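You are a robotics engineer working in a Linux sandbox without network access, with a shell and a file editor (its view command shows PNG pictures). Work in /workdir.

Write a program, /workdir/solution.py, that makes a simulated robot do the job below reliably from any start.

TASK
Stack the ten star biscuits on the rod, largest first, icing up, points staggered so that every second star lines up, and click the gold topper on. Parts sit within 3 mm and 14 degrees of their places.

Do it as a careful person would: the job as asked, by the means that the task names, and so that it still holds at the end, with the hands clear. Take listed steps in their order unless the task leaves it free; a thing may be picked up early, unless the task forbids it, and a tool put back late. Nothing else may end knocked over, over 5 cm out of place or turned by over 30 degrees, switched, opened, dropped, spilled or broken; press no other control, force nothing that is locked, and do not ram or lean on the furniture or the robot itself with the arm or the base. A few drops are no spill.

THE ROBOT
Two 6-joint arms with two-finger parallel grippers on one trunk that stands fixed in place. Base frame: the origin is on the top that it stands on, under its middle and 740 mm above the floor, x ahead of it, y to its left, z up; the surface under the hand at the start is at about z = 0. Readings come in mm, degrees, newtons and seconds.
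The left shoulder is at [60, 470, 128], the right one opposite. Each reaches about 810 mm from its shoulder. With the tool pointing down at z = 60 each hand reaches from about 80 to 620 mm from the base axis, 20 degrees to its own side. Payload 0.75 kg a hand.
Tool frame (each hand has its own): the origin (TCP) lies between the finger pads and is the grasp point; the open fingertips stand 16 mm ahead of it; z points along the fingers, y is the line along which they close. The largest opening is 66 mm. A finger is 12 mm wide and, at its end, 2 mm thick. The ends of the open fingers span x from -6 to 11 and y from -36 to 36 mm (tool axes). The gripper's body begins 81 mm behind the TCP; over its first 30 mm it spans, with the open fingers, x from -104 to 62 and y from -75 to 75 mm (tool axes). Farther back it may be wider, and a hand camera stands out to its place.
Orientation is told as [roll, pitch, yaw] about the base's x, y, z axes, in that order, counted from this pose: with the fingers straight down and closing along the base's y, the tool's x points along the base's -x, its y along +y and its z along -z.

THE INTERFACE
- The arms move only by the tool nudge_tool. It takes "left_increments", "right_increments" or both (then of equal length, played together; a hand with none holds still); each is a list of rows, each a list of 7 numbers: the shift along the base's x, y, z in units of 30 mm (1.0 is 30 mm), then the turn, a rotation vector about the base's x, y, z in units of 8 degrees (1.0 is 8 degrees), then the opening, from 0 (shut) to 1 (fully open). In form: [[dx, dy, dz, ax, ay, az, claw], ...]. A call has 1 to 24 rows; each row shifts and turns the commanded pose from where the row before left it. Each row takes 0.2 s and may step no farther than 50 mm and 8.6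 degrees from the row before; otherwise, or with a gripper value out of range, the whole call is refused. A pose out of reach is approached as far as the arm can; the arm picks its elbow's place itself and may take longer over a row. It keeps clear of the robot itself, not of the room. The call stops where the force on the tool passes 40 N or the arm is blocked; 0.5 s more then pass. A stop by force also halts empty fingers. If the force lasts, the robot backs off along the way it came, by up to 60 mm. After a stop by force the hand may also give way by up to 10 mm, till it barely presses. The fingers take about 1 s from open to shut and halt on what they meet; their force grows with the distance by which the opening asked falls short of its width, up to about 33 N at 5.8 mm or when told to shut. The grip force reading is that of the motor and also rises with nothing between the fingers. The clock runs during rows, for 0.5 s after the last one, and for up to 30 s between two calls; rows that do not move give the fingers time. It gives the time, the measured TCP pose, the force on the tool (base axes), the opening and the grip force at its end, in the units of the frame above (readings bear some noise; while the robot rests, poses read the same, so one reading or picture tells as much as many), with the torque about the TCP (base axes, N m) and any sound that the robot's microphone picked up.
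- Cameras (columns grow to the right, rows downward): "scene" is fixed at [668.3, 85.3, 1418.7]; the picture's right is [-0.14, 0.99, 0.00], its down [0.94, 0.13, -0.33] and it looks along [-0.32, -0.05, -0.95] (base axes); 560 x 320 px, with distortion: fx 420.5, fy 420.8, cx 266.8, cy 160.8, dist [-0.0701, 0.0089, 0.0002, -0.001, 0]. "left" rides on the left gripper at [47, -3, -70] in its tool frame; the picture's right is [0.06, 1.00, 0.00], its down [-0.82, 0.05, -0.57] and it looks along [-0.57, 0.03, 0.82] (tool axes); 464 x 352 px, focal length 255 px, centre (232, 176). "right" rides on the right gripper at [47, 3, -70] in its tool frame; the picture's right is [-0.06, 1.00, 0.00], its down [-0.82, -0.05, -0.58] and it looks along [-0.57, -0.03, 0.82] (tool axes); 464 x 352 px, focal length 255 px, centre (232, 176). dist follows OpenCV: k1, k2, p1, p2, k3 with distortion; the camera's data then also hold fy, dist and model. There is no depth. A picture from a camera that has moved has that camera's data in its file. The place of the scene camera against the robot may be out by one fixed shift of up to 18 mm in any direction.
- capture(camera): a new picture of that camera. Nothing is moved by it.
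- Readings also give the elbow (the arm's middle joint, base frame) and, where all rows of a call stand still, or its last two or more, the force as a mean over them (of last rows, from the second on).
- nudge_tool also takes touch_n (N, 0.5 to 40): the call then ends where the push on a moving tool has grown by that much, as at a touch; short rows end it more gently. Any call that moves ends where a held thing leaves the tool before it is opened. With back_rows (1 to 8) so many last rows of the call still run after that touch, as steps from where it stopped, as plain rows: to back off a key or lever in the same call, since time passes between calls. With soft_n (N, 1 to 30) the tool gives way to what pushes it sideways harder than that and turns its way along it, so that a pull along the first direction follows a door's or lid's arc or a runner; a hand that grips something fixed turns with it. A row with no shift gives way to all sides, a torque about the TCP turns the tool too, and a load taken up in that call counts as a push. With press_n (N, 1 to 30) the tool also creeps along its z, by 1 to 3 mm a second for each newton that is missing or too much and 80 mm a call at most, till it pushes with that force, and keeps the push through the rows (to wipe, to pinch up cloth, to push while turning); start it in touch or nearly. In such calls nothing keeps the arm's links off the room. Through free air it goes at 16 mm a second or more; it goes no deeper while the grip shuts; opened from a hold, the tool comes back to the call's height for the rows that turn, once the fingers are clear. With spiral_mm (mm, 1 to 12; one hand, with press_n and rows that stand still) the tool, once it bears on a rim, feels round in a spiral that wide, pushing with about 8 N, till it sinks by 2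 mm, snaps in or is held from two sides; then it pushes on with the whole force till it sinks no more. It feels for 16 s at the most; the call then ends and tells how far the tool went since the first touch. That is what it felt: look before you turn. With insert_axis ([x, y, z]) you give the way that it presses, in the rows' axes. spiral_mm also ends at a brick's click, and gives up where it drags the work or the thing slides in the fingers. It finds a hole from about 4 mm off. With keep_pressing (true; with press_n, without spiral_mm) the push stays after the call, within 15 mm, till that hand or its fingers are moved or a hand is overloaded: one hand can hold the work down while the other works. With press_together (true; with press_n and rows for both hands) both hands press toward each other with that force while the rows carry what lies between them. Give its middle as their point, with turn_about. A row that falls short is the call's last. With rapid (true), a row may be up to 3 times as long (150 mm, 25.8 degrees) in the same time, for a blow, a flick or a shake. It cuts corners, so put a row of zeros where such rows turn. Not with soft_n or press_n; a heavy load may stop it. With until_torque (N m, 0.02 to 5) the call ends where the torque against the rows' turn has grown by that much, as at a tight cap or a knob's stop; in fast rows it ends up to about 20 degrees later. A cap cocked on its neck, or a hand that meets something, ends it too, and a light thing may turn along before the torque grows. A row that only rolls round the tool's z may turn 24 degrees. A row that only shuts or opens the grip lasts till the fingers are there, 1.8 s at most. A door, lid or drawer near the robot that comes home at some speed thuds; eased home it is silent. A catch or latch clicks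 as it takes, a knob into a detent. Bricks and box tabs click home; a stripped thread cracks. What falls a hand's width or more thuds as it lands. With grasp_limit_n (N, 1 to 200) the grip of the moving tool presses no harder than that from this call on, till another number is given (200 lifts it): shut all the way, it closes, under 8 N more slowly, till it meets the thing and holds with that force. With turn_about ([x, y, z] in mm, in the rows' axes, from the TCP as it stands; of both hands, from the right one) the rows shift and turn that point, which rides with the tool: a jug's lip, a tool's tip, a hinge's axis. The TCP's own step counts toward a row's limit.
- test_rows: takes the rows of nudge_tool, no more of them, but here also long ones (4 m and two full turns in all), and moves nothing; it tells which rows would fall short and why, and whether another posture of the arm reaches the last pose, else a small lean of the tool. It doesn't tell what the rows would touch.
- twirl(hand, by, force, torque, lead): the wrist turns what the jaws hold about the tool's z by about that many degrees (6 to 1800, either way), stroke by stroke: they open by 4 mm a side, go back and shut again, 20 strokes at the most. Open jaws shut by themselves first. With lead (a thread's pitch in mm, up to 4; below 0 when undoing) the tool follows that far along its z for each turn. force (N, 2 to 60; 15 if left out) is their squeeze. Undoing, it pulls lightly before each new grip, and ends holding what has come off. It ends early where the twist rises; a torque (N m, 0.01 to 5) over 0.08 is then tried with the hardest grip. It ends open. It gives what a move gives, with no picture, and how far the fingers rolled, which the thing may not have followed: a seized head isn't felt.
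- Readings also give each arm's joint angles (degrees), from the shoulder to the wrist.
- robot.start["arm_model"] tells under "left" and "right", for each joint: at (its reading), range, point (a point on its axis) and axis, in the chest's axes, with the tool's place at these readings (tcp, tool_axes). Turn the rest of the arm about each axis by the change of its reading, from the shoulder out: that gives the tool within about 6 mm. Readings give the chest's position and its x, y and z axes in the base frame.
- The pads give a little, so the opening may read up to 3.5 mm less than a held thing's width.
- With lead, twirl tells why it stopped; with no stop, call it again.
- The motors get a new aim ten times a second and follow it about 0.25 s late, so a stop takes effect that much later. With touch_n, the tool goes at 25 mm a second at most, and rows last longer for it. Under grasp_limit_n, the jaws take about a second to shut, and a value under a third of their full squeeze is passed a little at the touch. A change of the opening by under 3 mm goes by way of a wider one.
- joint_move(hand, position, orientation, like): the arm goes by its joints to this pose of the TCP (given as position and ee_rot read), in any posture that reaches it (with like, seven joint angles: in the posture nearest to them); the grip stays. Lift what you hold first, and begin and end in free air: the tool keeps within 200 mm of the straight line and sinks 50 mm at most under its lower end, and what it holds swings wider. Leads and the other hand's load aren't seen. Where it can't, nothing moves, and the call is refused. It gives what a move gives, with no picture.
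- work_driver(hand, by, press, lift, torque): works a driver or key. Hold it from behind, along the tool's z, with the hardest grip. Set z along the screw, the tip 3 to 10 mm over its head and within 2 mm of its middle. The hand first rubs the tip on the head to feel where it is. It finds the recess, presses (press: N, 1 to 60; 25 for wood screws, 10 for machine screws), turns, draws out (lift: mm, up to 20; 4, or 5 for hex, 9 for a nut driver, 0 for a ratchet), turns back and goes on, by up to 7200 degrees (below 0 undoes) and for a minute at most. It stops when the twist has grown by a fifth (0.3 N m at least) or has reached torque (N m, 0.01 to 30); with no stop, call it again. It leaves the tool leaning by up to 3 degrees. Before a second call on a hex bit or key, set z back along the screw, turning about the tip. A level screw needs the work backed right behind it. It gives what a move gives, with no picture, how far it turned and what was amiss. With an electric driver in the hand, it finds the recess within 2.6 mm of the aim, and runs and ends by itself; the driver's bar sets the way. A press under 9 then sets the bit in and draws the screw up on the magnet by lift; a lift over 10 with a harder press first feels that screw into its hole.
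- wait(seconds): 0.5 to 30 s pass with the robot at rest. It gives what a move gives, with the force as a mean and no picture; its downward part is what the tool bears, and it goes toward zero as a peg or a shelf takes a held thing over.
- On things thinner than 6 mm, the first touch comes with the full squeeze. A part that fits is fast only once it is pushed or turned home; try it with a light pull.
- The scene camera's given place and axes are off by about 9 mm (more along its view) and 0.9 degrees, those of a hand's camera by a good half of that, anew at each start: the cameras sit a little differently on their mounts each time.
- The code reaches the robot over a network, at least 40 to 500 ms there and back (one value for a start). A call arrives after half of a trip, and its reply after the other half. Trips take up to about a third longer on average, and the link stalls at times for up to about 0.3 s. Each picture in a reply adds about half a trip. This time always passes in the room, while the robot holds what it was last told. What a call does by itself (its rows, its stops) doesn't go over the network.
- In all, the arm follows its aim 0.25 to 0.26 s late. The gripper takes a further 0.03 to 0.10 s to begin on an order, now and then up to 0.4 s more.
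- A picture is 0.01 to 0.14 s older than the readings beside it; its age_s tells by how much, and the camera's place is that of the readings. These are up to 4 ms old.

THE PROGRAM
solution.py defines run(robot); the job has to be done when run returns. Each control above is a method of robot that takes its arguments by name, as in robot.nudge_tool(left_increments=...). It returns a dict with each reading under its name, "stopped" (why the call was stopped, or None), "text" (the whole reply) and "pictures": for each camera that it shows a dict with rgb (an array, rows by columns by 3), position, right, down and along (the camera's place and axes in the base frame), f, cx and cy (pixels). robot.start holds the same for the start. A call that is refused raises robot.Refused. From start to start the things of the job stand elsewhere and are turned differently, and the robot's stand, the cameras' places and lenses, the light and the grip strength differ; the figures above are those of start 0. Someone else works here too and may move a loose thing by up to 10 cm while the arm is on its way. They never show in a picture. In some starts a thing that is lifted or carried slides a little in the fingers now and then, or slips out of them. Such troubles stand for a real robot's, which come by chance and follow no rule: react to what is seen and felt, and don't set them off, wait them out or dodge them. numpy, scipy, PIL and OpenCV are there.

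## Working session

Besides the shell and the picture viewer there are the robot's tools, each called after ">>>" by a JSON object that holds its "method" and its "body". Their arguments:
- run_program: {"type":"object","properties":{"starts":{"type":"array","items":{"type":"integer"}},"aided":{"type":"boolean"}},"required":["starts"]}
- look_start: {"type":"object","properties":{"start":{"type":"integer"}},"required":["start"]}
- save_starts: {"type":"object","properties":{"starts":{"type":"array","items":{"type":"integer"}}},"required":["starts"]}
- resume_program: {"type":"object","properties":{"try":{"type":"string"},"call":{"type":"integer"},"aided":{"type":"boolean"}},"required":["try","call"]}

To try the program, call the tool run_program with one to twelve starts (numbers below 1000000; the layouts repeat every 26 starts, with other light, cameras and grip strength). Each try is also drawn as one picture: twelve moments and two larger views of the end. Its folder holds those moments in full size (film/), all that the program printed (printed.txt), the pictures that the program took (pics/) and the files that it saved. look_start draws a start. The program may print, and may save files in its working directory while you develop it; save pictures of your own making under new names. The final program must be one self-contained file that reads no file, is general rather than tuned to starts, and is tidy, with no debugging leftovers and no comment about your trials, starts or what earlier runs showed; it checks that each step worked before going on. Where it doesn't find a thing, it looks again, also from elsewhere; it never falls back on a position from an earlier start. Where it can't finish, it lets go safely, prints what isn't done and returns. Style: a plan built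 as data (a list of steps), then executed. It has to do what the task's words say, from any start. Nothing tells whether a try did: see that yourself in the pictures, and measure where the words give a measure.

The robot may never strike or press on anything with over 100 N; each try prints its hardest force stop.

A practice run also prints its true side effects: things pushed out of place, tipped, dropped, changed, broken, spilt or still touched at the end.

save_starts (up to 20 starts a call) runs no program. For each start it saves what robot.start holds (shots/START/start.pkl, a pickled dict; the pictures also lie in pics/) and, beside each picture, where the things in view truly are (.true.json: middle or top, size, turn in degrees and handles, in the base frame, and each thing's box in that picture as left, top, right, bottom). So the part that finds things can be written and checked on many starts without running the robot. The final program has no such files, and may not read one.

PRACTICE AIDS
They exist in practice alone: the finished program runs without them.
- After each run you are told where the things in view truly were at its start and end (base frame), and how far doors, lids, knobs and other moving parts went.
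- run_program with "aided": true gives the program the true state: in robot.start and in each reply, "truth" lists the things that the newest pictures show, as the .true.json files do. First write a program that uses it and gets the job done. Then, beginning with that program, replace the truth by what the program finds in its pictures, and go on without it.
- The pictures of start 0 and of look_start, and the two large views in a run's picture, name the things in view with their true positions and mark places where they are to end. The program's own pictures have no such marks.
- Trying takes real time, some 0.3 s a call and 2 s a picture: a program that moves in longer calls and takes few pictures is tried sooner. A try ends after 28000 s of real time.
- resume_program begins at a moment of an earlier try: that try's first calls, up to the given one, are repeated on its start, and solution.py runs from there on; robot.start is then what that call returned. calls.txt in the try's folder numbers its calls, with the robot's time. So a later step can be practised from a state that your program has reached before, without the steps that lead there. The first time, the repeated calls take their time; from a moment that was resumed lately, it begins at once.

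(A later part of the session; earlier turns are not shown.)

```bash
cd /workdir && ls && cat solution.py && cat dev/flip.py && wc -l src/*.py && ls tries 2>/dev/null | tail -5
```

```text
dev
pics
runs
shots
solution.py
src
start0
tmp
import sys,os; sys.path.insert(0,'/workdir/dev'); import drive, flip
def run(robot):
    y=round(robot.start['left_position'][1]*10)%3
    drive.drive(robot,lambda m:flip.plan(m,[(0,v) for v in ('ABCABC','BCABCA','CABCAB')[y]]+[(2,'N'),(2,'N'),(2,'N')]),patch=lambda m:setattr(m,'TRIES',6))
"""flip rig: picks a star and somersaults it, again and again; truth tells the outcome"""
import numpy as np, drive
def plan(m,jobs):
    from main import pose,spin,carry,hand_turn,PINCH,TIP_RADIUS,THICK,lean_of,hand_pieces,raised,shifted,grid,flat_pose,Trouble
    m.Job.right_yaw=lambda job,s:0
    def swing(arm,pitches,press=0.5):
        star=arm.part; pinch=carry(np.linalg.inv(arm.held),PINCH); body=np.vstack(hand_pieces(66)[2:])
        def hand(pitch,lean):
            turn=spin([0,pitch,0]); low=(star.corners@turn.T); low=low[low[:,2].argmin()]
            spot=turn@pinch-low+[-TIP_RADIUS[star.k],0,-press]; spot[1]=0
            return pose(spot-hand_turn(0,lean)@PINCH,hand_turn(0,lean))
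        def lean(p): return next(l for l in range(-66,0,2) if carry(hand(p,l),body)[:,2].min()>8)
        first=lean_of(arm.held)-lean(115)
        return [hand(first+p,max(lean(first+p),lean(115))) for p in pitches],lean(115),first
    def turn(job,k,variant):
        star=job.stars[k]
        if job.missing(star): job.find(star)
        arm=next((a for a in job.arms if a.part),None) or job.pick(star)
        tools,lean,first=swing(arm,dict(A=(0,11,25,40,60),B=(0,11,25,40),C=(0,11,25,40),N=(0,))[variant])
        out=shifted(tools[-1]@pose([0,0,-40]),[0,0,-10])
        frame=job.resting_place(arm,[raised(tools[0],40),*tools,out],25)
        m.log('FLIP',k,arm.side,variant,'up' if not star.upturned else 'down','rel %.0f lean %d first %.0f'%(lean_of(arm.held),lean,first),frame[:2,3],m.yaw_of(frame))
        job.room.go(arm,arm.posture(raised(frame@tools[0],40)))
        arm.glide(raised(frame@tools[0],8))
        try:
            if variant=='C': arm.grip(0,grasp_limit_n=6)
            for t in tools[:2]: arm.glide(frame@t,2)
            if variant!='C': arm.grip(66)
            arm.look()
            for t in tools[2:]: arm.glide(frame@t,2); arm.look()
            if variant=='B': arm.grip(0,grasp_limit_n=8); arm.look()
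        except Trouble: pass
        arm.grip(66); arm.part=None; job.lose(star,frame)
        arm.glide(frame@out,4); arm.look(); arm.glide(raised(arm.tool(),60)); arm.look(); job.robot.capture(camera='scene'); m.log('SEEN',k)
    m.Job.turn=turn
    return [('survey',)]+[('turn',*j) for j in jobs]
  211 src/a_geometry.py
  185 src/b_arm.py
  236 src/c_vision.py
   86 src/d_calibration.py
  341 src/e_parts.py
  118 src/f_room.py
  780 src/g_job.py
 1957 total
```

```bash
cd /workdir && cat src/g_job.py
```

```text
# ---------------------------------------------------------------- the job

# Azimuth, radius and height of the tool from its shoulder, then its swivel, lean and side tilt.
SURVEY = [(-5, 200, 280, 20, -15, 0), (-5, 190, 290, -35, -15, -15), (25, 410, 300, 35, -15, 15),
          (35, 430, 240, -35, 20, 0), (40, 440, 300, -35, -10, -15), (45, 560, 220, 0, 25, 0),
          (40, 450, 230, 35, 20, 0), (80, 280, 230, 20, -25, -15), (85, 260, 250, -35, -20, 15),
          (85, 200, 310, -20, 20, 0), (80, 230, 290, -35, -20, -15), (35, 200, 310, 35, -20, 15)]
PARKED = (0, 260, 250, 0, 0, 0)
MIDDLE = np.array([250.0, 0.0, 0.0])    # of the table, as far as both arms reach it
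SQUEEZE = 200.0
SHORT = 0.4       # a hole takes the rod best when it comes down this much short of it
CATCH = 1.15      # how far off that spot it still does
BINDING = 10.0    # the tilt at which a star binds on the rod
TRIES = 10


def polar_posture(arm, azimuth, radius, height, swivel, lean, tilt):
    sense = arm.chain.sense
    position = arm.chain.shoulder * [1, 1, 0] + radius * direction(sense * azimuth) + [0, 0, height]
    return arm.chain.inverse(pose(position, hand_turn(sense * (azimuth + swivel), lean) @ spin([sense * tilt, 0, 0])))


def turned(frame, angle):
    return frame @ flat_pose(0, 0, 0, angle)


def raised(frame, height):
    return shifted(frame, [0, 0, height])


def yaw_of(frame):
    return bearing(frame[:3, 0])


def levelled(frame):
    return flat_pose(*frame[:3, 3], yaw_of(frame))


def around(frame, reach=4):
    """Guesses on a small grid round a pose."""
    return [shifted(frame, shift) for shift in grid((reach, reach, 0), 4)]


def strain(postures):
    """How awkward postures are: a stretched or folded elbow, a straight or twisted wrist."""
    _, _, elbow, _, wrist, roll = np.transpose(postures)
    excesses = [(50 - elbow.min()) / 12, (elbow.max() - 138) / 3, (35 - wrist.min()) / 12, np.abs(roll).max() / 60]
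    return (np.maximum(0, excesses) ** 2).sum()


def search_spot(misses):
    """The spot round the rod's measured place that is likeliest to take a hole after so many misses."""
    spots = grid((4.5, 4.5, 0), 0.25)
    odds = (1 + ((spots[:, 0] + 0.05) / 1.5) ** 2 + (spots[:, 1] / 1.1) ** 2) ** -3
    hits = np.exp(-(np.linalg.norm(spots[:, None, :2] - spots[:, :2], axis=2) / CATCH) ** 4)
    for _ in range(misses):
        odds *= 1 - 0.7 * hits[(hits @ odds).argmax()]
    return spots[(hits @ odds).argmax()]


class Job:
    def __init__(self, robot):
        self.robot = robot
        self.arms = [Arm(robot, side) for side in ("left", "right")]
        self.arms[0].mate, self.arms[1].mate = reversed(self.arms)
        self.room = Room(self.arms)
        self.stars = [Star(k) for k in range(STARS)]
        self.topper = Topper()
        self.last_seen = {}        # where each part was before it went missing
        self.misses = Counter()    # how often each part has missed the rod's tip
        self.searches = Counter()  # how often each part has been sought since it was last lifted
        self.vain = []             # postures in which a grasp came to nothing
        self.witness = None        # the arm that watches the rod's tip from aside

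    # -------- looking

    def park(self, arm):
        posture = polar_posture(arm, *PARKED)
        if np.abs(arm.angles - posture).max() > 5:
            self.room.go(arm, posture)

    def make_way(self, arm):
        self.witness = None
        self.park(arm.mate)

    def sweep(self, arm):
        views = []
        for place in SURVEY:
            arm.travel(polar_posture(arm, *place))
            views.append(arm.look())
        self.park(arm)
        return views

    def survey(self):
        """Looks over the table, calibrates both arms on the stars and maps all things."""
        for arm in self.arms:
            self.park(arm)
        sweeps = [self.sweep(arm) for arm in self.arms]
        fingers = [find_fingers(arm, views) for arm, views in zip(self.arms, sweeps)]
        seen = [[star for view in views for star in flat_stars(view)] for views in sweeps]
        for arm, errors, sightings in zip(self.arms, fingers, seen):
            for reach in (55, 30):
                adjust([arm], [errors], group(sightings, reach))
        adjust(self.arms, fingers, group(sum(seen, []), 60))
        known = self.identify(sum(seen, []))
        adjust(self.arms, fingers, list(known.values()), [DISTANT_NOTCH[star.k] for star in known])
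        views = sum(sweeps, [])
        for star, sightings in known.items():
            self.room.loose[star] = max(sightings, key=lambda s: s.share - s.misfit).frame
        self.room.tip = find_rod(views)
        topper = find_topper(views)
        if topper is not None:
            self.room.loose[self.topper] = topper
        if self.room.tip is None:
            self.find_stand()

    def star_of(self, size):
        """The star whose icing has notches of this radius, or None."""
        gaps = np.abs(DISTANT_NOTCH - size)
        return self.stars[gaps.argmin()] if gaps.min() < 0.9 else None

    def identify(self, sightings):
        """The sightings of each star, told by its size."""
        known = {}
        for members in sorted(group(sightings, 20), key=len, reverse=True):
            star, place = self.star_of(np.median([sighting.place[3] for sighting in members])), members[0].place
            if star and star not in known and in_reach(place) and all(
                    np.linalg.norm(place[:2] - other[0].place[:2]) > 30 for other in known.values()):
                known[star] = members
        return known

    def outlooks(self, point):
        """Pictures from all over the table, beginning with those that show a point best."""
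        def aside(option):
            arm, posture = option
            spot = carry(np.linalg.inv(arm.tool(posture) @ arm.mount()), point)
            return np.linalg.norm(spot - spot[2] * np.array([0, -0.2, 1])) + 0.5 * abs(spot[2])

        for change in ([0, 0, 0, 0, 0, 0], [8, 0, 0, -10, 0, 0]):
            options = [(arm, polar_posture(arm, *np.add(place, change)))
                       for arm in self.arms for place in SURVEY if not arm.part]
            for arm, posture in sorted([option for option in options if option[1] is not None], key=aside):
                self.make_way(arm)
                arm.claw = 1.0
                self.room.go(arm, posture)
                yield arm.look()

    def on_stack(self, view, part):
        """The pose of a part if a picture shows it at its place on the rod, else None."""
        guesses = [flat_pose(*self.room.tip[:2], part.seat, yaw) for yaw in range(0, part.period, 6)]
        frame, share = locate(part, [view], guesses, [3, 3, 3, 2, 2, 8])
        return frame if share > 0.5 and np.linalg.norm(frame[:3, 3] - guesses[0][:3, 3]) < 6 else None

    def find_stand(self):
        """Looks for the stand anew, by its bare rod or its top star, and carries over the stack's place."""
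        top = max((star for star in self.stars if star in self.room.stack), key=lambda star: star.k, default=None)
        views = []
        for view in self.outlooks(MIDDLE if self.room.tip is None else self.room.tip * [1, 1, 0.5]):
            views.append(view)
            if top is None:
                tip = find_rod(views)
                if tip is not None:
                    self.room.tip = tip
                    return
                continue
            seen = find_level(top, view, top.seat)
            if seen is not None:
                move = levelled(seen) @ np.linalg.inv(levelled(self.room.stack[top]))
                self.room.stack = {part: move @ frame for part, frame in self.room.stack.items()}
                self.room.tip = np.r_[seen[:2, 3], ROD_TOP]
                return
        raise Trouble("the stand is nowhere to be seen")

    def find(self, part):
        """Looks for a part that has gone missing, and notes all stars that show on the way."""
        for arm in self.arms if part.tight else ():
            arm.part, arm.held = part, np.linalg.inv(part.grasp(part.lean))
            if self.holds(arm):
                return
            arm.part = None
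        self.searches[part] += 1
        awkward, part.upturned, views = self.searches[part] % 3 == 0, False, []
        for view in self.outlooks(self.last_seen.get(part, self.room.tip * [1, 1, 0])):
            views.append(view)
            for sighting in flat_stars(view):
                star = self.star_of(sighting.place[3])
                if star and star not in self.room.stack and in_reach(sighting.place) and not (star is part and awkward):
                    self.room.loose[star] = sighting.frame
            if part is self.topper:
                frame, places = find_topper(views), self.room.loose
            else:
                frame, places = self.on_stack(view, part), self.room.stack
            if frame is not None:
                places[part] = frame
            if not self.missing(part):
                return
            self.room.hide(view)
            frame = find_stray(part, views[-12:]) if part is not self.topper and len(views) % 2 == 0 else None
            if frame is not None and not self.at_rod(frame):
                middle = carry(frame, [0, 0, THICK / 2])
                if awkward or abs(frame[2, 2]) < 0.97 or middle[2] > THICK + 2:
                    self.shove(part, frame)
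                    raise Trouble(f"{part.name} did not lie flat and free")
                self.room.loose[part], part.upturned = flat_pose(*middle[:2], 0, yaw_of(frame)), frame[2, 2] < 0
                return
        raise Trouble(f"{part.name} is nowhere to be seen")

    # -------- planning

    def at_rod(self, frame):
        return np.linalg.norm(frame[:2, 3] - self.room.tip[:2]) < 10

    def ways(self, arm, part, frames, tools, opening=None):
        """Those of a part's frames, the best first and with their cost, at which the hand can take all poses."""
        pieces = hand_pieces(part.opening if opening is None else opening)
        found = []
        for frame in frames:
            postures = [arm.posture(frame @ tool) for tool in tools]
            if all(posture is not None for posture in postures):
                gap = self.room.clearance(arm, postures, pieces, [part, *(self.room.stack if self.at_rod(frame) else ())]).min()
                if gap > 0.5:
                    failures = sum(np.abs(postures[0] - vain).max() < 15 for vain in self.vain)
                    found.append((strain(postures) + (max(0, 12 - gap) / 4) ** 2 + 6 * failures, frame))
        return sorted(found, key=lambda way: way[0])

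    def right_yaw(self, star):
        """A star's turn on the rod that staggers it against those below."""
        turns = [np.exp(5j * np.radians(yaw_of(self.room.stack[below]) + 36 * (star.k - below.k)))
                 for below in self.stars[:star.k]]
        return np.angle(sum(turns), deg=True) / 5

    def ways_on(self, arm, part, grasp, later=None):
        """The ways in which an arm can bring a part down the rod, perhaps with another grasp later on."""
        free = part is self.topper or part.k == 0
        yaws = range(0, 360, 15) if free else self.right_yaw(part) + np.arange(0, 360, 72)
        seats = [flat_pose(*self.room.tip[:2], part.seat, yaw) for yaw in yaws]
        heights = np.linspace(0, ROD_TOP + 25 - part.seat, 4)
        tools = [raised(grasp if later is None else later, height) for height in heights[:2]]
        return self.ways(arm, part, seats, tools + [raised(grasp, height) for height in heights[2:]] + part.exits())

    def free(self, arm, goal):
        """Whether a hand that holds a part at the rod can take a pose."""
        posture = arm.posture(goal)
        return posture is not None and self.room.clearance(
            arm, [posture], hand_pieces(arm.part.opening), self.room.stack)[0] > 0

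    def choose(self, part, place):
        """The cost, arm, frame of the part and lean with which the part is best taken to the rod."""
        frames = [turned(place, angle) for angle in range(0, 360, part.period)]
        options = []
        for lean, arm in product(sorted(part.leans, key=lambda lean: abs(lean - part.lean)), self.arms):
            grasp, oddness = part.grasp(lean), ((lean - part.lean) / 8) ** 2
            if any(option[0] < oddness for option in options):
                break
            tools = [raised(tool, height) for tool in (grasp, part.gate(lean)) for height in (0, 45)]
            picks = self.ways(arm, part, frames, tools)
            if picks:
                puts = self.ways_on(arm, part, grasp)
                stretch = max(0, np.linalg.norm(place[:2, 3] - arm.chain.shoulder[:2]) - 400) / 50 * part.tight
                cost = picks[0][0] + (puts[0][0] if puts else 1000) + oddness + stretch ** 2
                options.append((cost, arm, picks[0][1], lean))
        return min(options, key=lambda option: option[0], default=(np.inf, None, None, None))

    # -------- picking

    def sight(self, arm, part, frame):
        """The pose of a part that lies level, from a new picture."""
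        found, share = locate(part, [arm.look()], around(frame), [6, 6, 1.0, 0.4, 0.4, 10])
        if share < 0.45:
            self.lose(part, frame)
            raise Trouble(f"{part.name} is not where it was")
        self.note(part, levelled(found))
        return levelled(found)

    def note(self, part, frame):
        (self.room.stack if part in self.room.stack else self.room.loose)[part] = frame

    def lose(self, part, frame):
        self.last_seen[part] = frame[:3, 3] * [1, 1, 0]
        self.room.loose.pop(part, None)
        self.room.stack.pop(part, None)

    def feel(self, arm, view=None):
        """Measures how the hand holds its part; returns the part's pose."""
        view, frame, share = view or (self.witness or arm).look(), None, 0.25
        if view.arm is not arm:
            view.hide([finger[:8] for finger in hand_pieces(arm.width)[:2]], arm.tool(), 1)
        for guesses, spread, tries, enough in arm.part.slips(arm.held, view.arm is not arm):
            other, better = locate(arm.part, [view], [arm.tool() @ guess for guess in guesses], spread, tries)
            if better > share + 0.1:
                frame, share = other, better
            if share > enough:
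                break
        if frame is None:
            raise Trouble(f"{arm.part.name} is not in the hand as it was")
        arm.held = np.linalg.inv(arm.tool()) @ frame
        return frame

    def watch(self, arm, star, frame):
        """A star's pose while the fingers are at it, and the height of their front corners in it."""
        view = arm.look()
        frame, share = locate(star, [view], around(frame, 8), [3, 3, 3, 5, 5, 5])
        if share < 0.4:
            raise Trouble(f"{star.name} is not between the fingers")
        self.note(star, levelled(frame))
        return levelled(frame), carry(np.linalg.inv(frame) @ view.tool, TIP_FRONT)[2]
< truncated lines 309-466 >
...= min(options, key=lambda option: option[0])
                    self.make_way(arm)
                    arm.grip(0)
                    self.room.go(arm, arm.posture(tools[0]))
                    for tool in (tools[1], tools[-1]):
                        arm.glide(tool, 5)
                    frame = pose(end)
                    self.back_off(arm)
                    return
        finally:
            self.lose(star, frame)

    # -------- stacking

    def on_rod(self, arm, yaw, height):
        """The tool's pose that holds its part level on the rod's axis."""
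        return flat_pose(*self.room.tip[:2], height, yaw) @ pose([-SHORT, 0, 0]) @ np.linalg.inv(arm.held)

    def viewpoint(self, arm, yaw, side):
        """A posture to one side of the rod from which its tip shows past the part in the hand."""
        lens, home = arm.mount(), self.on_rod(arm, yaw, ROD_TOP)
        sights = grid((0.81, 0.31, 0), 0.04) + [0, -0.33, 1]
        margins = np.minimum(0.9 - np.abs(sights[:, 0]), 0.68 + sights[:, 1])
        fingers = [finger[:8] for finger in hand_pieces(arm.width)[:2]]
        for piece in fingers + [carry(arm.held, piece) for piece in arm.part.pieces]:
            corners = carry(np.linalg.inv(lens), piece)
            margins = np.minimum(margins, outside(sights[:, :2], corners[:, :2] / corners[:, 2:]))
        sights, margins, depths = sights[margins > 0.06], margins[margins > 0.06], np.arange(100, 240, 15)
        tips = carry(lens, (depths[:, None, None] * sights).reshape(-1, 3))
        risks = 8 * np.maximum(0, 16 - np.outer(depths, margins - 0.02)).ravel()
        body, options = hand_pieces(arm.width) + [carry(arm.held, arm.part.corners)], []
        for pitch, swivel in product((0, 10, 20, 30), (0, -15, 15, -30, 30)):
            turn = spin([0, 0, yaw + swivel]) @ spin([0, -pitch, 0]) @ spin([0, 0, -yaw]) @ home[:3, :3]
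            places = self.room.tip - tips @ turn.T
            aside = side * (places + turn @ lens[:3, 3] - self.room.tip) @ direction(yaw + 90)
            costs = np.linalg.norm(places - home[:3, 3], axis=1) + 4 * pitch + 3 * abs(swivel) + risks
            fit = (aside > 42) & (places[:, 2] + (body[-1] @ turn[2]).min() > ROD_TOP + 21)
            options += [(cost, place, turn) for cost, place in zip(costs[fit], places[fit])]
        options.sort(key=lambda option: option[0])
        for elbow, (_, place, turn) in product((30, 0), options):    # a stretched arm is the least true
            posture = arm.posture(pose(place, turn))
            if posture is not None and posture[2] > elbow and self.room.clearance(arm, [posture], body)[0] > 15:
                return posture
        raise Trouble(f"the {arm.side} camera gets no view of the rod")

    def look_past(self, arm):
        """A picture of what shows past the part in the hand."""
        view = arm.look()
        view.hide(arm.part.pieces, self.feel(arm, view))
        return view

    def locate_top(self, views, rise):
        """The last star's pose in some pictures, up to `rise` higher or lower than known, or None."""
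        guesses = [shifted(self.room.stack[self.stars[-1]], shift) for shift in grid((12, 12, rise), 2)]
        frame, share = locate(self.stars[-1], views, guesses, [5, 5, rise + 0.01, 0.3, 0.3, 4])
        return frame if share > 0.5 else None

    def aim(self, arm, yaw):
        """Looks at the rod's tip from both sides."""
        views = []
        for side in (-1, 1):
            self.room.go(arm, self.viewpoint(arm, yaw, side))
            views.append(self.look_past(arm))
        if arm.part is self.topper:
            top = self.locate_top(views, 4)
            if top is not None:
                self.room.stack[self.stars[-1]], self.room.tip = top, fit_stub(views, top)
                return
        else:
            tip, shares = fit_rod(views, self.room.tip, min(70, ROD_TOP - arm.part.seat - 4))
            if shares.min() > 0.4 and shares.mean() > 0.6:
                self.room.tip = tip
                return
        self.find_stand()
        raise Trouble("the rod is not where it was")

    def line_up(self, arm):
        """From just over the rod, corrects how far to one side it stands."""
        view = self.look_past(arm)
        tip, (share,) = fit_rod([view], self.room.tip, min(110, ROD_TOP - arm.part.seat - 4))
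        aside = direction(bearing(tip - view.camera[:3, 3]) + 90)
        shift = (tip - self.room.tip) @ aside
        if share > 0.45 and abs(shift) < 2.5:
            self.room.tip = self.room.tip + 0.8 * shift * aside

    def probe(self, arm, goal):
        """Lowers the part onto the rod's tip by small steps; False as soon as it tips up or stops."""
        hole, before, arm.sounds = arm.held[:3, 3], arm.held, ""
        for depth, within in ((-5.5, 0.7), (-1.0, 0.45)):
            arm.plunge(goal, hole, depth)
            arm.centre(goal, hole, within)
        for depth in (2.5, 4.5, 6.5, 8.5, 10.5):
            arm.plunge(goal, hole, depth)
            reached = self.room.tip[2] - self.feel(arm)[2, 3]
            slip = difference(arm.held, before)
            if reached > 5:
                return True
            if np.linalg.norm(slip[3:]) > arm.part.play or np.linalg.norm(slip[:2]) > 2 or reached < depth - 3.5:
                break
            if reached < 2:
                arm.centre(goal, hole, 0.7, 3)
        return self.room.tip[2] - self.feel(arm)[2, 3] > 5

    def lookout(self, arm, yaw):
        """A posture in which the other hand's camera sees the held part on the rod's tip from aside, or None."""
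        other, holder, options = arm.mate, arm.posture(self.on_rod(arm, yaw, ROD_TOP + 25)), []
        lens, pieces = other.mount(), hand_pieces(OPENING)
        for heading, lean, distance in product(range(0, 360, 10), (25, 35), range(200, 330, 20)):
            turn, askew = hand_turn(heading, lean), abs(wrap(heading - yaw - 90, 180))
            camera = self.room.tip - distance * turn @ lens[:3, :3] @ [0, -0.27, 0.96]
            if askew < 50 and holder is not None:
                options.append((askew + distance / 2 - lean, pose(camera - turn @ lens[:3, 3], turn)))
        for _, goal in sorted(options, key=lambda option: option[0]):
            posture = other.posture(goal)
            if posture is not None and self.room.clearance(other, [posture], pieces, mate=holder)[0] > 25:
                return posture
        return None

    def post_witness(self, arm, yaw):
        """Has the other hand's camera watch from aside if it can, and ties what it sees to the last star."""
        other, posture = arm.mate, self.lookout(arm, yaw)
        arm.glide(self.on_rod(arm, yaw, ROD_TOP + 25))
        if posture is not None:
            other.claw = 1.0
            self.room.go(other, posture)
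            view = other.look()
            view.hide(arm.part.pieces, arm.tool() @ arm.held)
            top = self.locate_top([view], 0)
            if top is not None:
                other.calibration[9:12] += (self.room.stack[self.stars[-1]] - top)[:3, 3]
                self.witness = other

    def thread(self, arm, yaw):
        """Feels the part's hole onto the rod's tip, always at the likeliest spot not yet tried."""
        for _ in range(6):
            offset = spin([0, 0, yaw]) @ search_spot(self.misses[arm.part])

            def goal():
                return shifted(self.on_rod(arm, yaw, self.room.tip[2]), offset)

            if not self.free(arm, raised(goal(), 15)):
                break
            arm.poise(goal(), arm.held[:3, 3], 15)
            if arm.part is self.topper:
                self.feel(arm)
            else:
                self.line_up(arm)
            if self.probe(arm, goal()):
                return
            self.misses[arm.part] += 1
            arm.glide(raised(arm.tool(), 12))
        raise Trouble(f"{arm.part.name} does not go onto the rod")

    def straighten(self, arm, yaw, extra):
        """Turns a threaded star back in the fingers: the hand leans while the rod holds the star."""
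        pitch = arm.part.lean - 2 - lean_of(arm.held)
        goal = self.on_rod(arm, yaw, (arm.tool() @ arm.held)[2, 3]) @ about(PINCH, [0, -pitch - BINDING - extra, 0])
        if pitch < 0 or not self.free(arm, goal):
            raise Trouble(f"{arm.part.name} has shifted in the fingers")
        arm.glide(goal)

    def lower(self, arm, yaw):
        """Guides a threaded star down the rod, step by step, until it rests on the stack.

        The hand keeps a little ahead: the hole's near side slides on the rod, its far side would tip and lock.
        """
        star, lead, extra = arm.part, 1.3, 0.0
        frame, seat = arm.tool() @ arm.held, star.seat + self.room.tip[2] - ROD_TOP
        for _ in range(24):
            way = frame[2, 3] - seat - 4
            if way < 5:
                break
            drop = 0 if tilt_of(frame) > 6 else way / np.ceil(way / (24 if star.tight else 36))
            before = arm.held
            goal = shifted(self.on_rod(arm, yaw, frame[2, 3] - drop), lead * direction(yaw))
            if drop == 0 or self.free(arm, raised(goal, -4)):
                arm.glide(goal, 5)
            else:
                self.straighten(arm, yaw, extra)
                extra += 2.5
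            frame = self.feel(arm)
            if lean_of(arm.held) < lean_of(before) - 1:
                lead = min(lead + 0.9, 4)
        if way > 5 or arm.plunge(self.on_rod(arm, yaw, seat), arm.held[:3, 3], 0.0) < -5:
            raise Trouble(f"{star.name} sticks on the rod")

    def press(self, arm, yaw):
        """Keeps the threaded topper upright and pushes it down, step by step, until it goes no farther."""
        for push in (2, 4.5, 7, 9, 11, 11, 11):
            frame = self.feel(arm)
            if push > 7 and self.home(arm, frame):
                return
            if tilt_of(frame) > 2.5:
                arm.glide(levelled(frame) @ np.linalg.inv(arm.held))
            arm.plunge(self.on_rod(arm, yaw, self.room.tip[2]), arm.held[:3, 3], SOCKET + push * arm.give())
        raise Trouble("the topper does not click")

    def fetch(self, part):
        """Brings a part onto the rod's tip; returns the arm that holds it and the part's turn."""
        arm = next((arm for arm in self.arms if arm.part), None) or self.pick(part)
        grasp = np.linalg.inv(arm.held)
        ways = self.ways_on(arm, part, grasp) or part.tight and self.ways_on(arm, part, grasp, part.grasp(part.lean))
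        if not ways:
            self.set_down(arm)
            raise Trouble(f"{part.name} has to be gripped anew")
        yaws = [yaw_of(frame) for cost, frame in ways if cost < ways[0][0] + 6]
        yaw = next((yaw for yaw in yaws if part is not self.topper or self.lookout(arm, yaw) is not None), yaws[0])
        self.make_way(arm)
        self.aim(arm, yaw)
        if part is self.topper:
            self.post_witness(arm, yaw)
        self.thread(arm, yaw)
        return arm, yaw

    def missing(self, part):
        return part not in {*self.room.loose, *self.room.stack, *(arm.part for arm in self.arms)}

    def stack(self, k):
        """Puts a star on the rod and checks that it lies there as it should."""
        star = self.stars[k]
        if self.missing(star):
            self.find(star)
        if star not in self.room.stack or not self.sits(star):
            arm, yaw = self.fetch(star)
            self.lower(arm, yaw)
            self.let_go(arm, self.room.stack)
            frame = self.on_stack(arm.look(), star)
            if frame is None:
                self.lose(star, self.room.stack[star])
                raise Trouble(f"{star.name} does not show on the stack")
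            self.room.stack[star] = frame
        if not self.sits(star):
            raise Trouble(f"{star.name} is not staggered")

    def sits(self, star):
        return star.k == 0 or abs(wrap(yaw_of(self.room.stack[star]) - self.right_yaw(star), 72)) < 7

    def crown(self):
        """Presses the topper onto the rod until it clicks, and checks that it stays there."""
        if self.missing(self.topper):
            self.find(self.topper)
        arm, yaw = self.fetch(self.topper)
        self.press(arm, yaw)
        self.let_go(arm, self.room.stack)
        guess = flat_pose(*self.room.tip - [0, 0, SOCKET], yaw)
        spread = [2, 0.02, 3, 0.2, 8, 3] if self.witness else [0.02, 2, 3, 8, 0.2, 3]    # only what the camera can tell
        frame, share = locate(self.topper, [(self.witness or arm).look()], [guess], spread)
        if share < 0.4 or not self.home(arm, frame):
            raise Trouble("the topper has come loose")

    def home(self, arm, frame):
        """Whether the topper is down on the rod; a click that was heard bears that out, a pop since then belies it."""
        click, pop = max(arm.sounds.rfind("snap"), arm.sounds.rfind("click")), arm.sounds.rfind("pop")
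        return click >= pop and self.room.tip[2] - frame[2, 3] > SOCKET - (2.5 if click > pop else 1.0)

    def withdraw(self):
        """Puts down what a hand still holds and takes both hands clear."""
        for arm in self.arms:
            if arm.part:
                self.set_down(arm)
            self.park(arm)

    # -------- getting over troubles

    def holds(self, arm):
        """Whether the part is still between the fingers."""
        arm.grip(0)
        if arm.width < arm.part.span * 0.7 - 4:
            return False
        try:
            self.feel(arm)
        except Trouble:
            return False
        return True

    def recover(self):
        """Takes stock of the hands and brings them into free air."""
        for arm in self.arms:
            if arm.part and self.holds(arm):
                self.lift(arm)
                continue
            if arm.part:
                self.lose(arm.part, arm.tool() @ arm.held)
                arm.grip(arm.part.opening)
                arm.part = None
            if arm.tool()[2, 3] < ROD_TOP + 45:
                self.back_off(arm)

    def attempt(self, step, *arguments):
        """Does a step of the plan, anew after each trouble; returns the last trouble, or None when it is done."""
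        trouble = None
        for _ in range(TRIES):
            try:
                if trouble or step == "withdraw":
                    self.recover()
                return getattr(self, step)(*arguments)
            except Exception as error:
                trouble = error
        return trouble


PLAN = [("finding the parts", "survey"),
        *[(f"stacking star {k + 1}", "stack", k) for k in range(STARS)],
        ("clicking the topper on", "crown"),
        ("taking the hands clear", "withdraw")]


def run(robot):
    job = Job(robot)
    for index, (_, *step) in enumerate(PLAN):
        trouble = job.attempt(*step)
        if trouble:
            job.attempt("withdraw")
            print(f"Stopped: {trouble}. Not done: {', '.join(name for name, *_ in PLAN[index:])}.")
            return
```

```bash
cd /workdir && sed -n 305,470p src/g_job.py
```

```text
        if share < 0.4:
            raise Trouble(f"{star.name} is not between the fingers")
        self.note(star, levelled(frame))
        return levelled(frame), carry(np.linalg.inv(frame) @ view.tool, TIP_FRONT)[2]

    def enter(self, arm, star, frame, lean):
        """Brings the fingertips down into two notches of a star, anew where they land on it."""
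        gate, drift = star.gate(lean), np.zeros(3)
        for _ in range(10):
            arm.poise(frame @ gate, TIP_BACK, 13)
            frame = self.sight(arm, star, frame)
            arm.plunge(frame @ gate, TIP_BACK, -4.5)
            if star.k < 2:
                frame = self.sight(arm, star, frame)
            arm.centre(shifted(frame @ gate, -drift), TIP_BACK, max(0.5, (star.opening - star.span) / 7))
            if any(arm.plunge(frame @ gate, TIP_BACK, 3.0) > 1.5 for _ in range(2)):
                return frame
            drift += arm.miss(frame @ gate, TIP_BACK)[:3] * [-0.4, -0.4, 0]
        raise Trouble(f"the fingers keep landing on {star.name}")

    def wedge(self, arm, star, frame, lean):
        """Draws the fingertips back over a tight star until their front corners drop into its notches too."""
        try:
            arm.glide(frame @ star.fingers_at(9, 8, lean), 1.5)
            for extra in range(7):
                frame, height = self.watch(arm, star, frame)
                if height < THICK - 1.3:
                    return frame
                press = max(2.5 + 0.8 * extra, (7 + 3.5 * extra) * arm.give())
                for behind in (9, 13 + extra):
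                    arm.glide(frame @ star.fingers_at(behind, 7.5 - press, lean), 1.5)
            raise Trouble(f"the fingers do not go into the notches of {star.name}")
        except Trouble:
            self.unwedge(arm, star, frame)
            raise

    def pick(self, part):
        """Takes a part from the table, or off the rod, and returns the arm that holds it."""
        place = {**self.room.loose, **self.room.stack}[part]
        _, arm, frame, lean = self.choose(part, place)
        if arm is None:
            self.lose(part, place)
            raise Trouble(f"no arm reaches {part.name}")
        self.make_way(arm)
        arm.claw = 1.0
        self.room.go(arm, arm.posture(raised(frame @ part.gate(lean), 45)))
        frame = self.sight(arm, part, frame)
        arm.claw = part.opening / OPENING
        self.vain.append(arm.near_posture(frame @ part.grasp(lean)))
        if part is self.topper:
            arm.glide(frame @ part.gate(lean))
            frame = self.sight(arm, part, frame)
        else:
            frame = self.enter(arm, part, frame, lean)
        if part.tight:
            frame = self.wedge(arm, part, frame, lean)
        else:
            arm.glide(raised(frame @ part.grasp(lean), 1.5), 2.5)
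            arm.plunge(frame @ part.grasp(lean), TIP_BACK, 0)
        arm.grip(0, grasp_limit_n=SQUEEZE)
        arm.part, arm.held = part, np.linalg.inv(arm.tool()) @ frame
        self.lose(part, frame)
        self.lift(arm)
        self.vain, self.searches[part] = [], 0
        return arm

    def lift(self, arm):
        """Raises a held part straight up until it is clear of the table, or of the rod if it is on it."""
        frame = arm.tool() @ arm.held
        height = ROD_TOP + 22 if self.at_rod(frame) else 45
        for _ in range(4):
            if frame[2, 3] > height - 7:
                return
            arm.glide(raised(arm.tool(), height - frame[2, 3]), 6)
            frame = self.feel(arm)
        raise Trouble(f"{arm.part.name} does not come up")

    # -------- letting go

    def unwedge(self, arm, star, frame):
        """Leans the open hand back until its fingers come out of a tight star; returns whether they did."""
        for lean, roll in ((48, 0), (53, 0), (57, 0), (53, 9), (53, -9), (58, 13), (58, -13)):
            rolled = frame @ about([0, -np.sign(roll) * OPENING / 2, 6], [roll, 0, 0])
            arm.glide(rolled @ star.fingers_at(6.0, 5.8, lean), 1.5)
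            arm.glide(rolled @ star.fingers_at(2.5, 9, lean), 1.5)
            arm.glide(rolled @ star.fingers_at(3.0, 19, lean), 3)
            guesses = [shifted(frame, shift + [0, 0, 5]) for shift in grid((4, 4, 10), 2)]
            found, share = locate(star, [arm.look()], guesses, [3, 3, 3, 3, 3, 5])
            if share > 0.5 and found[2, 3] < frame[2, 3] + 4:
                return True
        return False

    def back_off(self, arm):
        arm.glide(raised(arm.tool(), 16), 4)
        arm.glide(arm.tool() @ pose([0, 0, -45]))

    def let_go(self, arm, places):
        """Opens the fingers, notes where the part is left and draws the hand clear."""
        part, frame = arm.part, levelled(arm.tool() @ arm.held)
        arm.grip(part.opening)
        if part.tight and not self.unwedge(arm, part, frame):
            raise Trouble(f"{part.name} sticks in the open fingers")
        arm.part, places[part] = None, frame
        self.back_off(arm)

    def resting_place(self, arm, tools, margin):
        """A free frame on the table, near by, at which the hand can take some poses and its part be taken up well."""
        part, options = arm.part, []
        spots = grid((200, 360, 0), 40) + [300, 0, 0]
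        spots = spots[self.room.space(spots) > np.linalg.norm(part.corners[:, :2], axis=1).max() + margin]
        for spot in sorted(spots, key=lambda spot: np.linalg.norm(spot - arm.tool()[:3, 3])):
            frames = [flat_pose(*spot, yaw) for yaw in range(0, 360, 30)]
            for cost, frame in self.ways(arm, part, frames, tools)[:1]:
                options.append((cost + self.choose(part, frame)[0], frame))
            if any(cost < 5 + len(options) for cost, _ in options) or len(options) > 30:
                break
        if not options:
            raise Trouble(f"there is no place to put {part.name} down")
        return min(options, key=lambda option: option[0])[1]

    def set_down(self, arm):
        """Puts the held part on a free place of the table."""
        self.make_way(arm)
        grasp = np.linalg.inv(arm.held)
        frame = self.resting_place(arm, [grasp, raised(grasp, 45)] + arm.part.exits(), 15)
        self.room.go(arm, arm.posture(raised(frame @ grasp, 45)))
        self.feel(arm)
        goal = frame @ np.linalg.inv(arm.held)
        arm.poise(goal, arm.held[:3, 3], 8)
        arm.plunge(goal, arm.held[:3, 3], 1.0)
        self.let_go(arm, self.room.loose)

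    # -------- righting a fallen star

    def strokes(self, star, frame):
        """Ways to push a star to free table, the best first, as the fingertips' first and last place."""
        middle, radius, options = carry(frame, [0, 0, THICK / 2]), TIP_RADIUS[star.k], []
        corners = carry(frame, star.corners) - middle
        rise, upright = corners[:, 2].max() - THICK / 2, abs(frame[2, 2]) < 0.6
        for heading, length, lower in product(range(0, 360, 15), radius + np.arange(0, 80, 25), (4, -1, -6)):
            way = direction(heading)
            path = middle + np.outer(np.linspace(0.2, 1, 5), length * way)
            crowding = np.maximum(0, radius + 10 - self.room.space(path, [star]))
            cost = crowding.mean() + 2 * crowding[-1] + length / 10 + np.linalg.norm(path[-1] - MIDDLE) / 15 - lower
            if upright:    # it falls with that side up from which it is pushed
                cost += 50 * np.linalg.norm(way + frame[:3, 2])
            level = np.r_[middle[:2], max(4, middle[2] + 0.4 * rise - lower)]
            options.append((cost, level + ((corners @ way).min() - 13 - rise / 4) * way, level + (length - 0.4 * radius) * way))
        return [stroke for _, *stroke in sorted(options, key=lambda option: option[0])]

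    def shove(self, star, frame):
        """Pushes a star over, or off what it lies on, with the shut fingers."""
        self.room.loose[star] = frame
        try:
            for start, end in self.strokes(star, frame)[:150]:
                options = []
                for arm, heading, lean in product(self.arms, range(0, 360, 45), (0, 25)):
                    tool = pose(turn=hand_turn(heading, lean)) @ pose(-(TIP_FRONT + TIP_BACK) / 2)
                    tools = [shifted(tool, spot) for spot in (start + [0, 0, 60], *np.linspace(start, end, 4))]
                    options += [(cost, arm, tools) for cost, _ in self.ways(arm, star, [np.eye(4)], tools, 0)]
                if options:
                    _, arm, tools = min(options, key=lambda option: option[0])
                    self.make_way(arm)
                    arm.grip(0)
                    self.room.go(arm, arm.posture(tools[0]))
                    for tool in (tools[1], tools[-1]):
```

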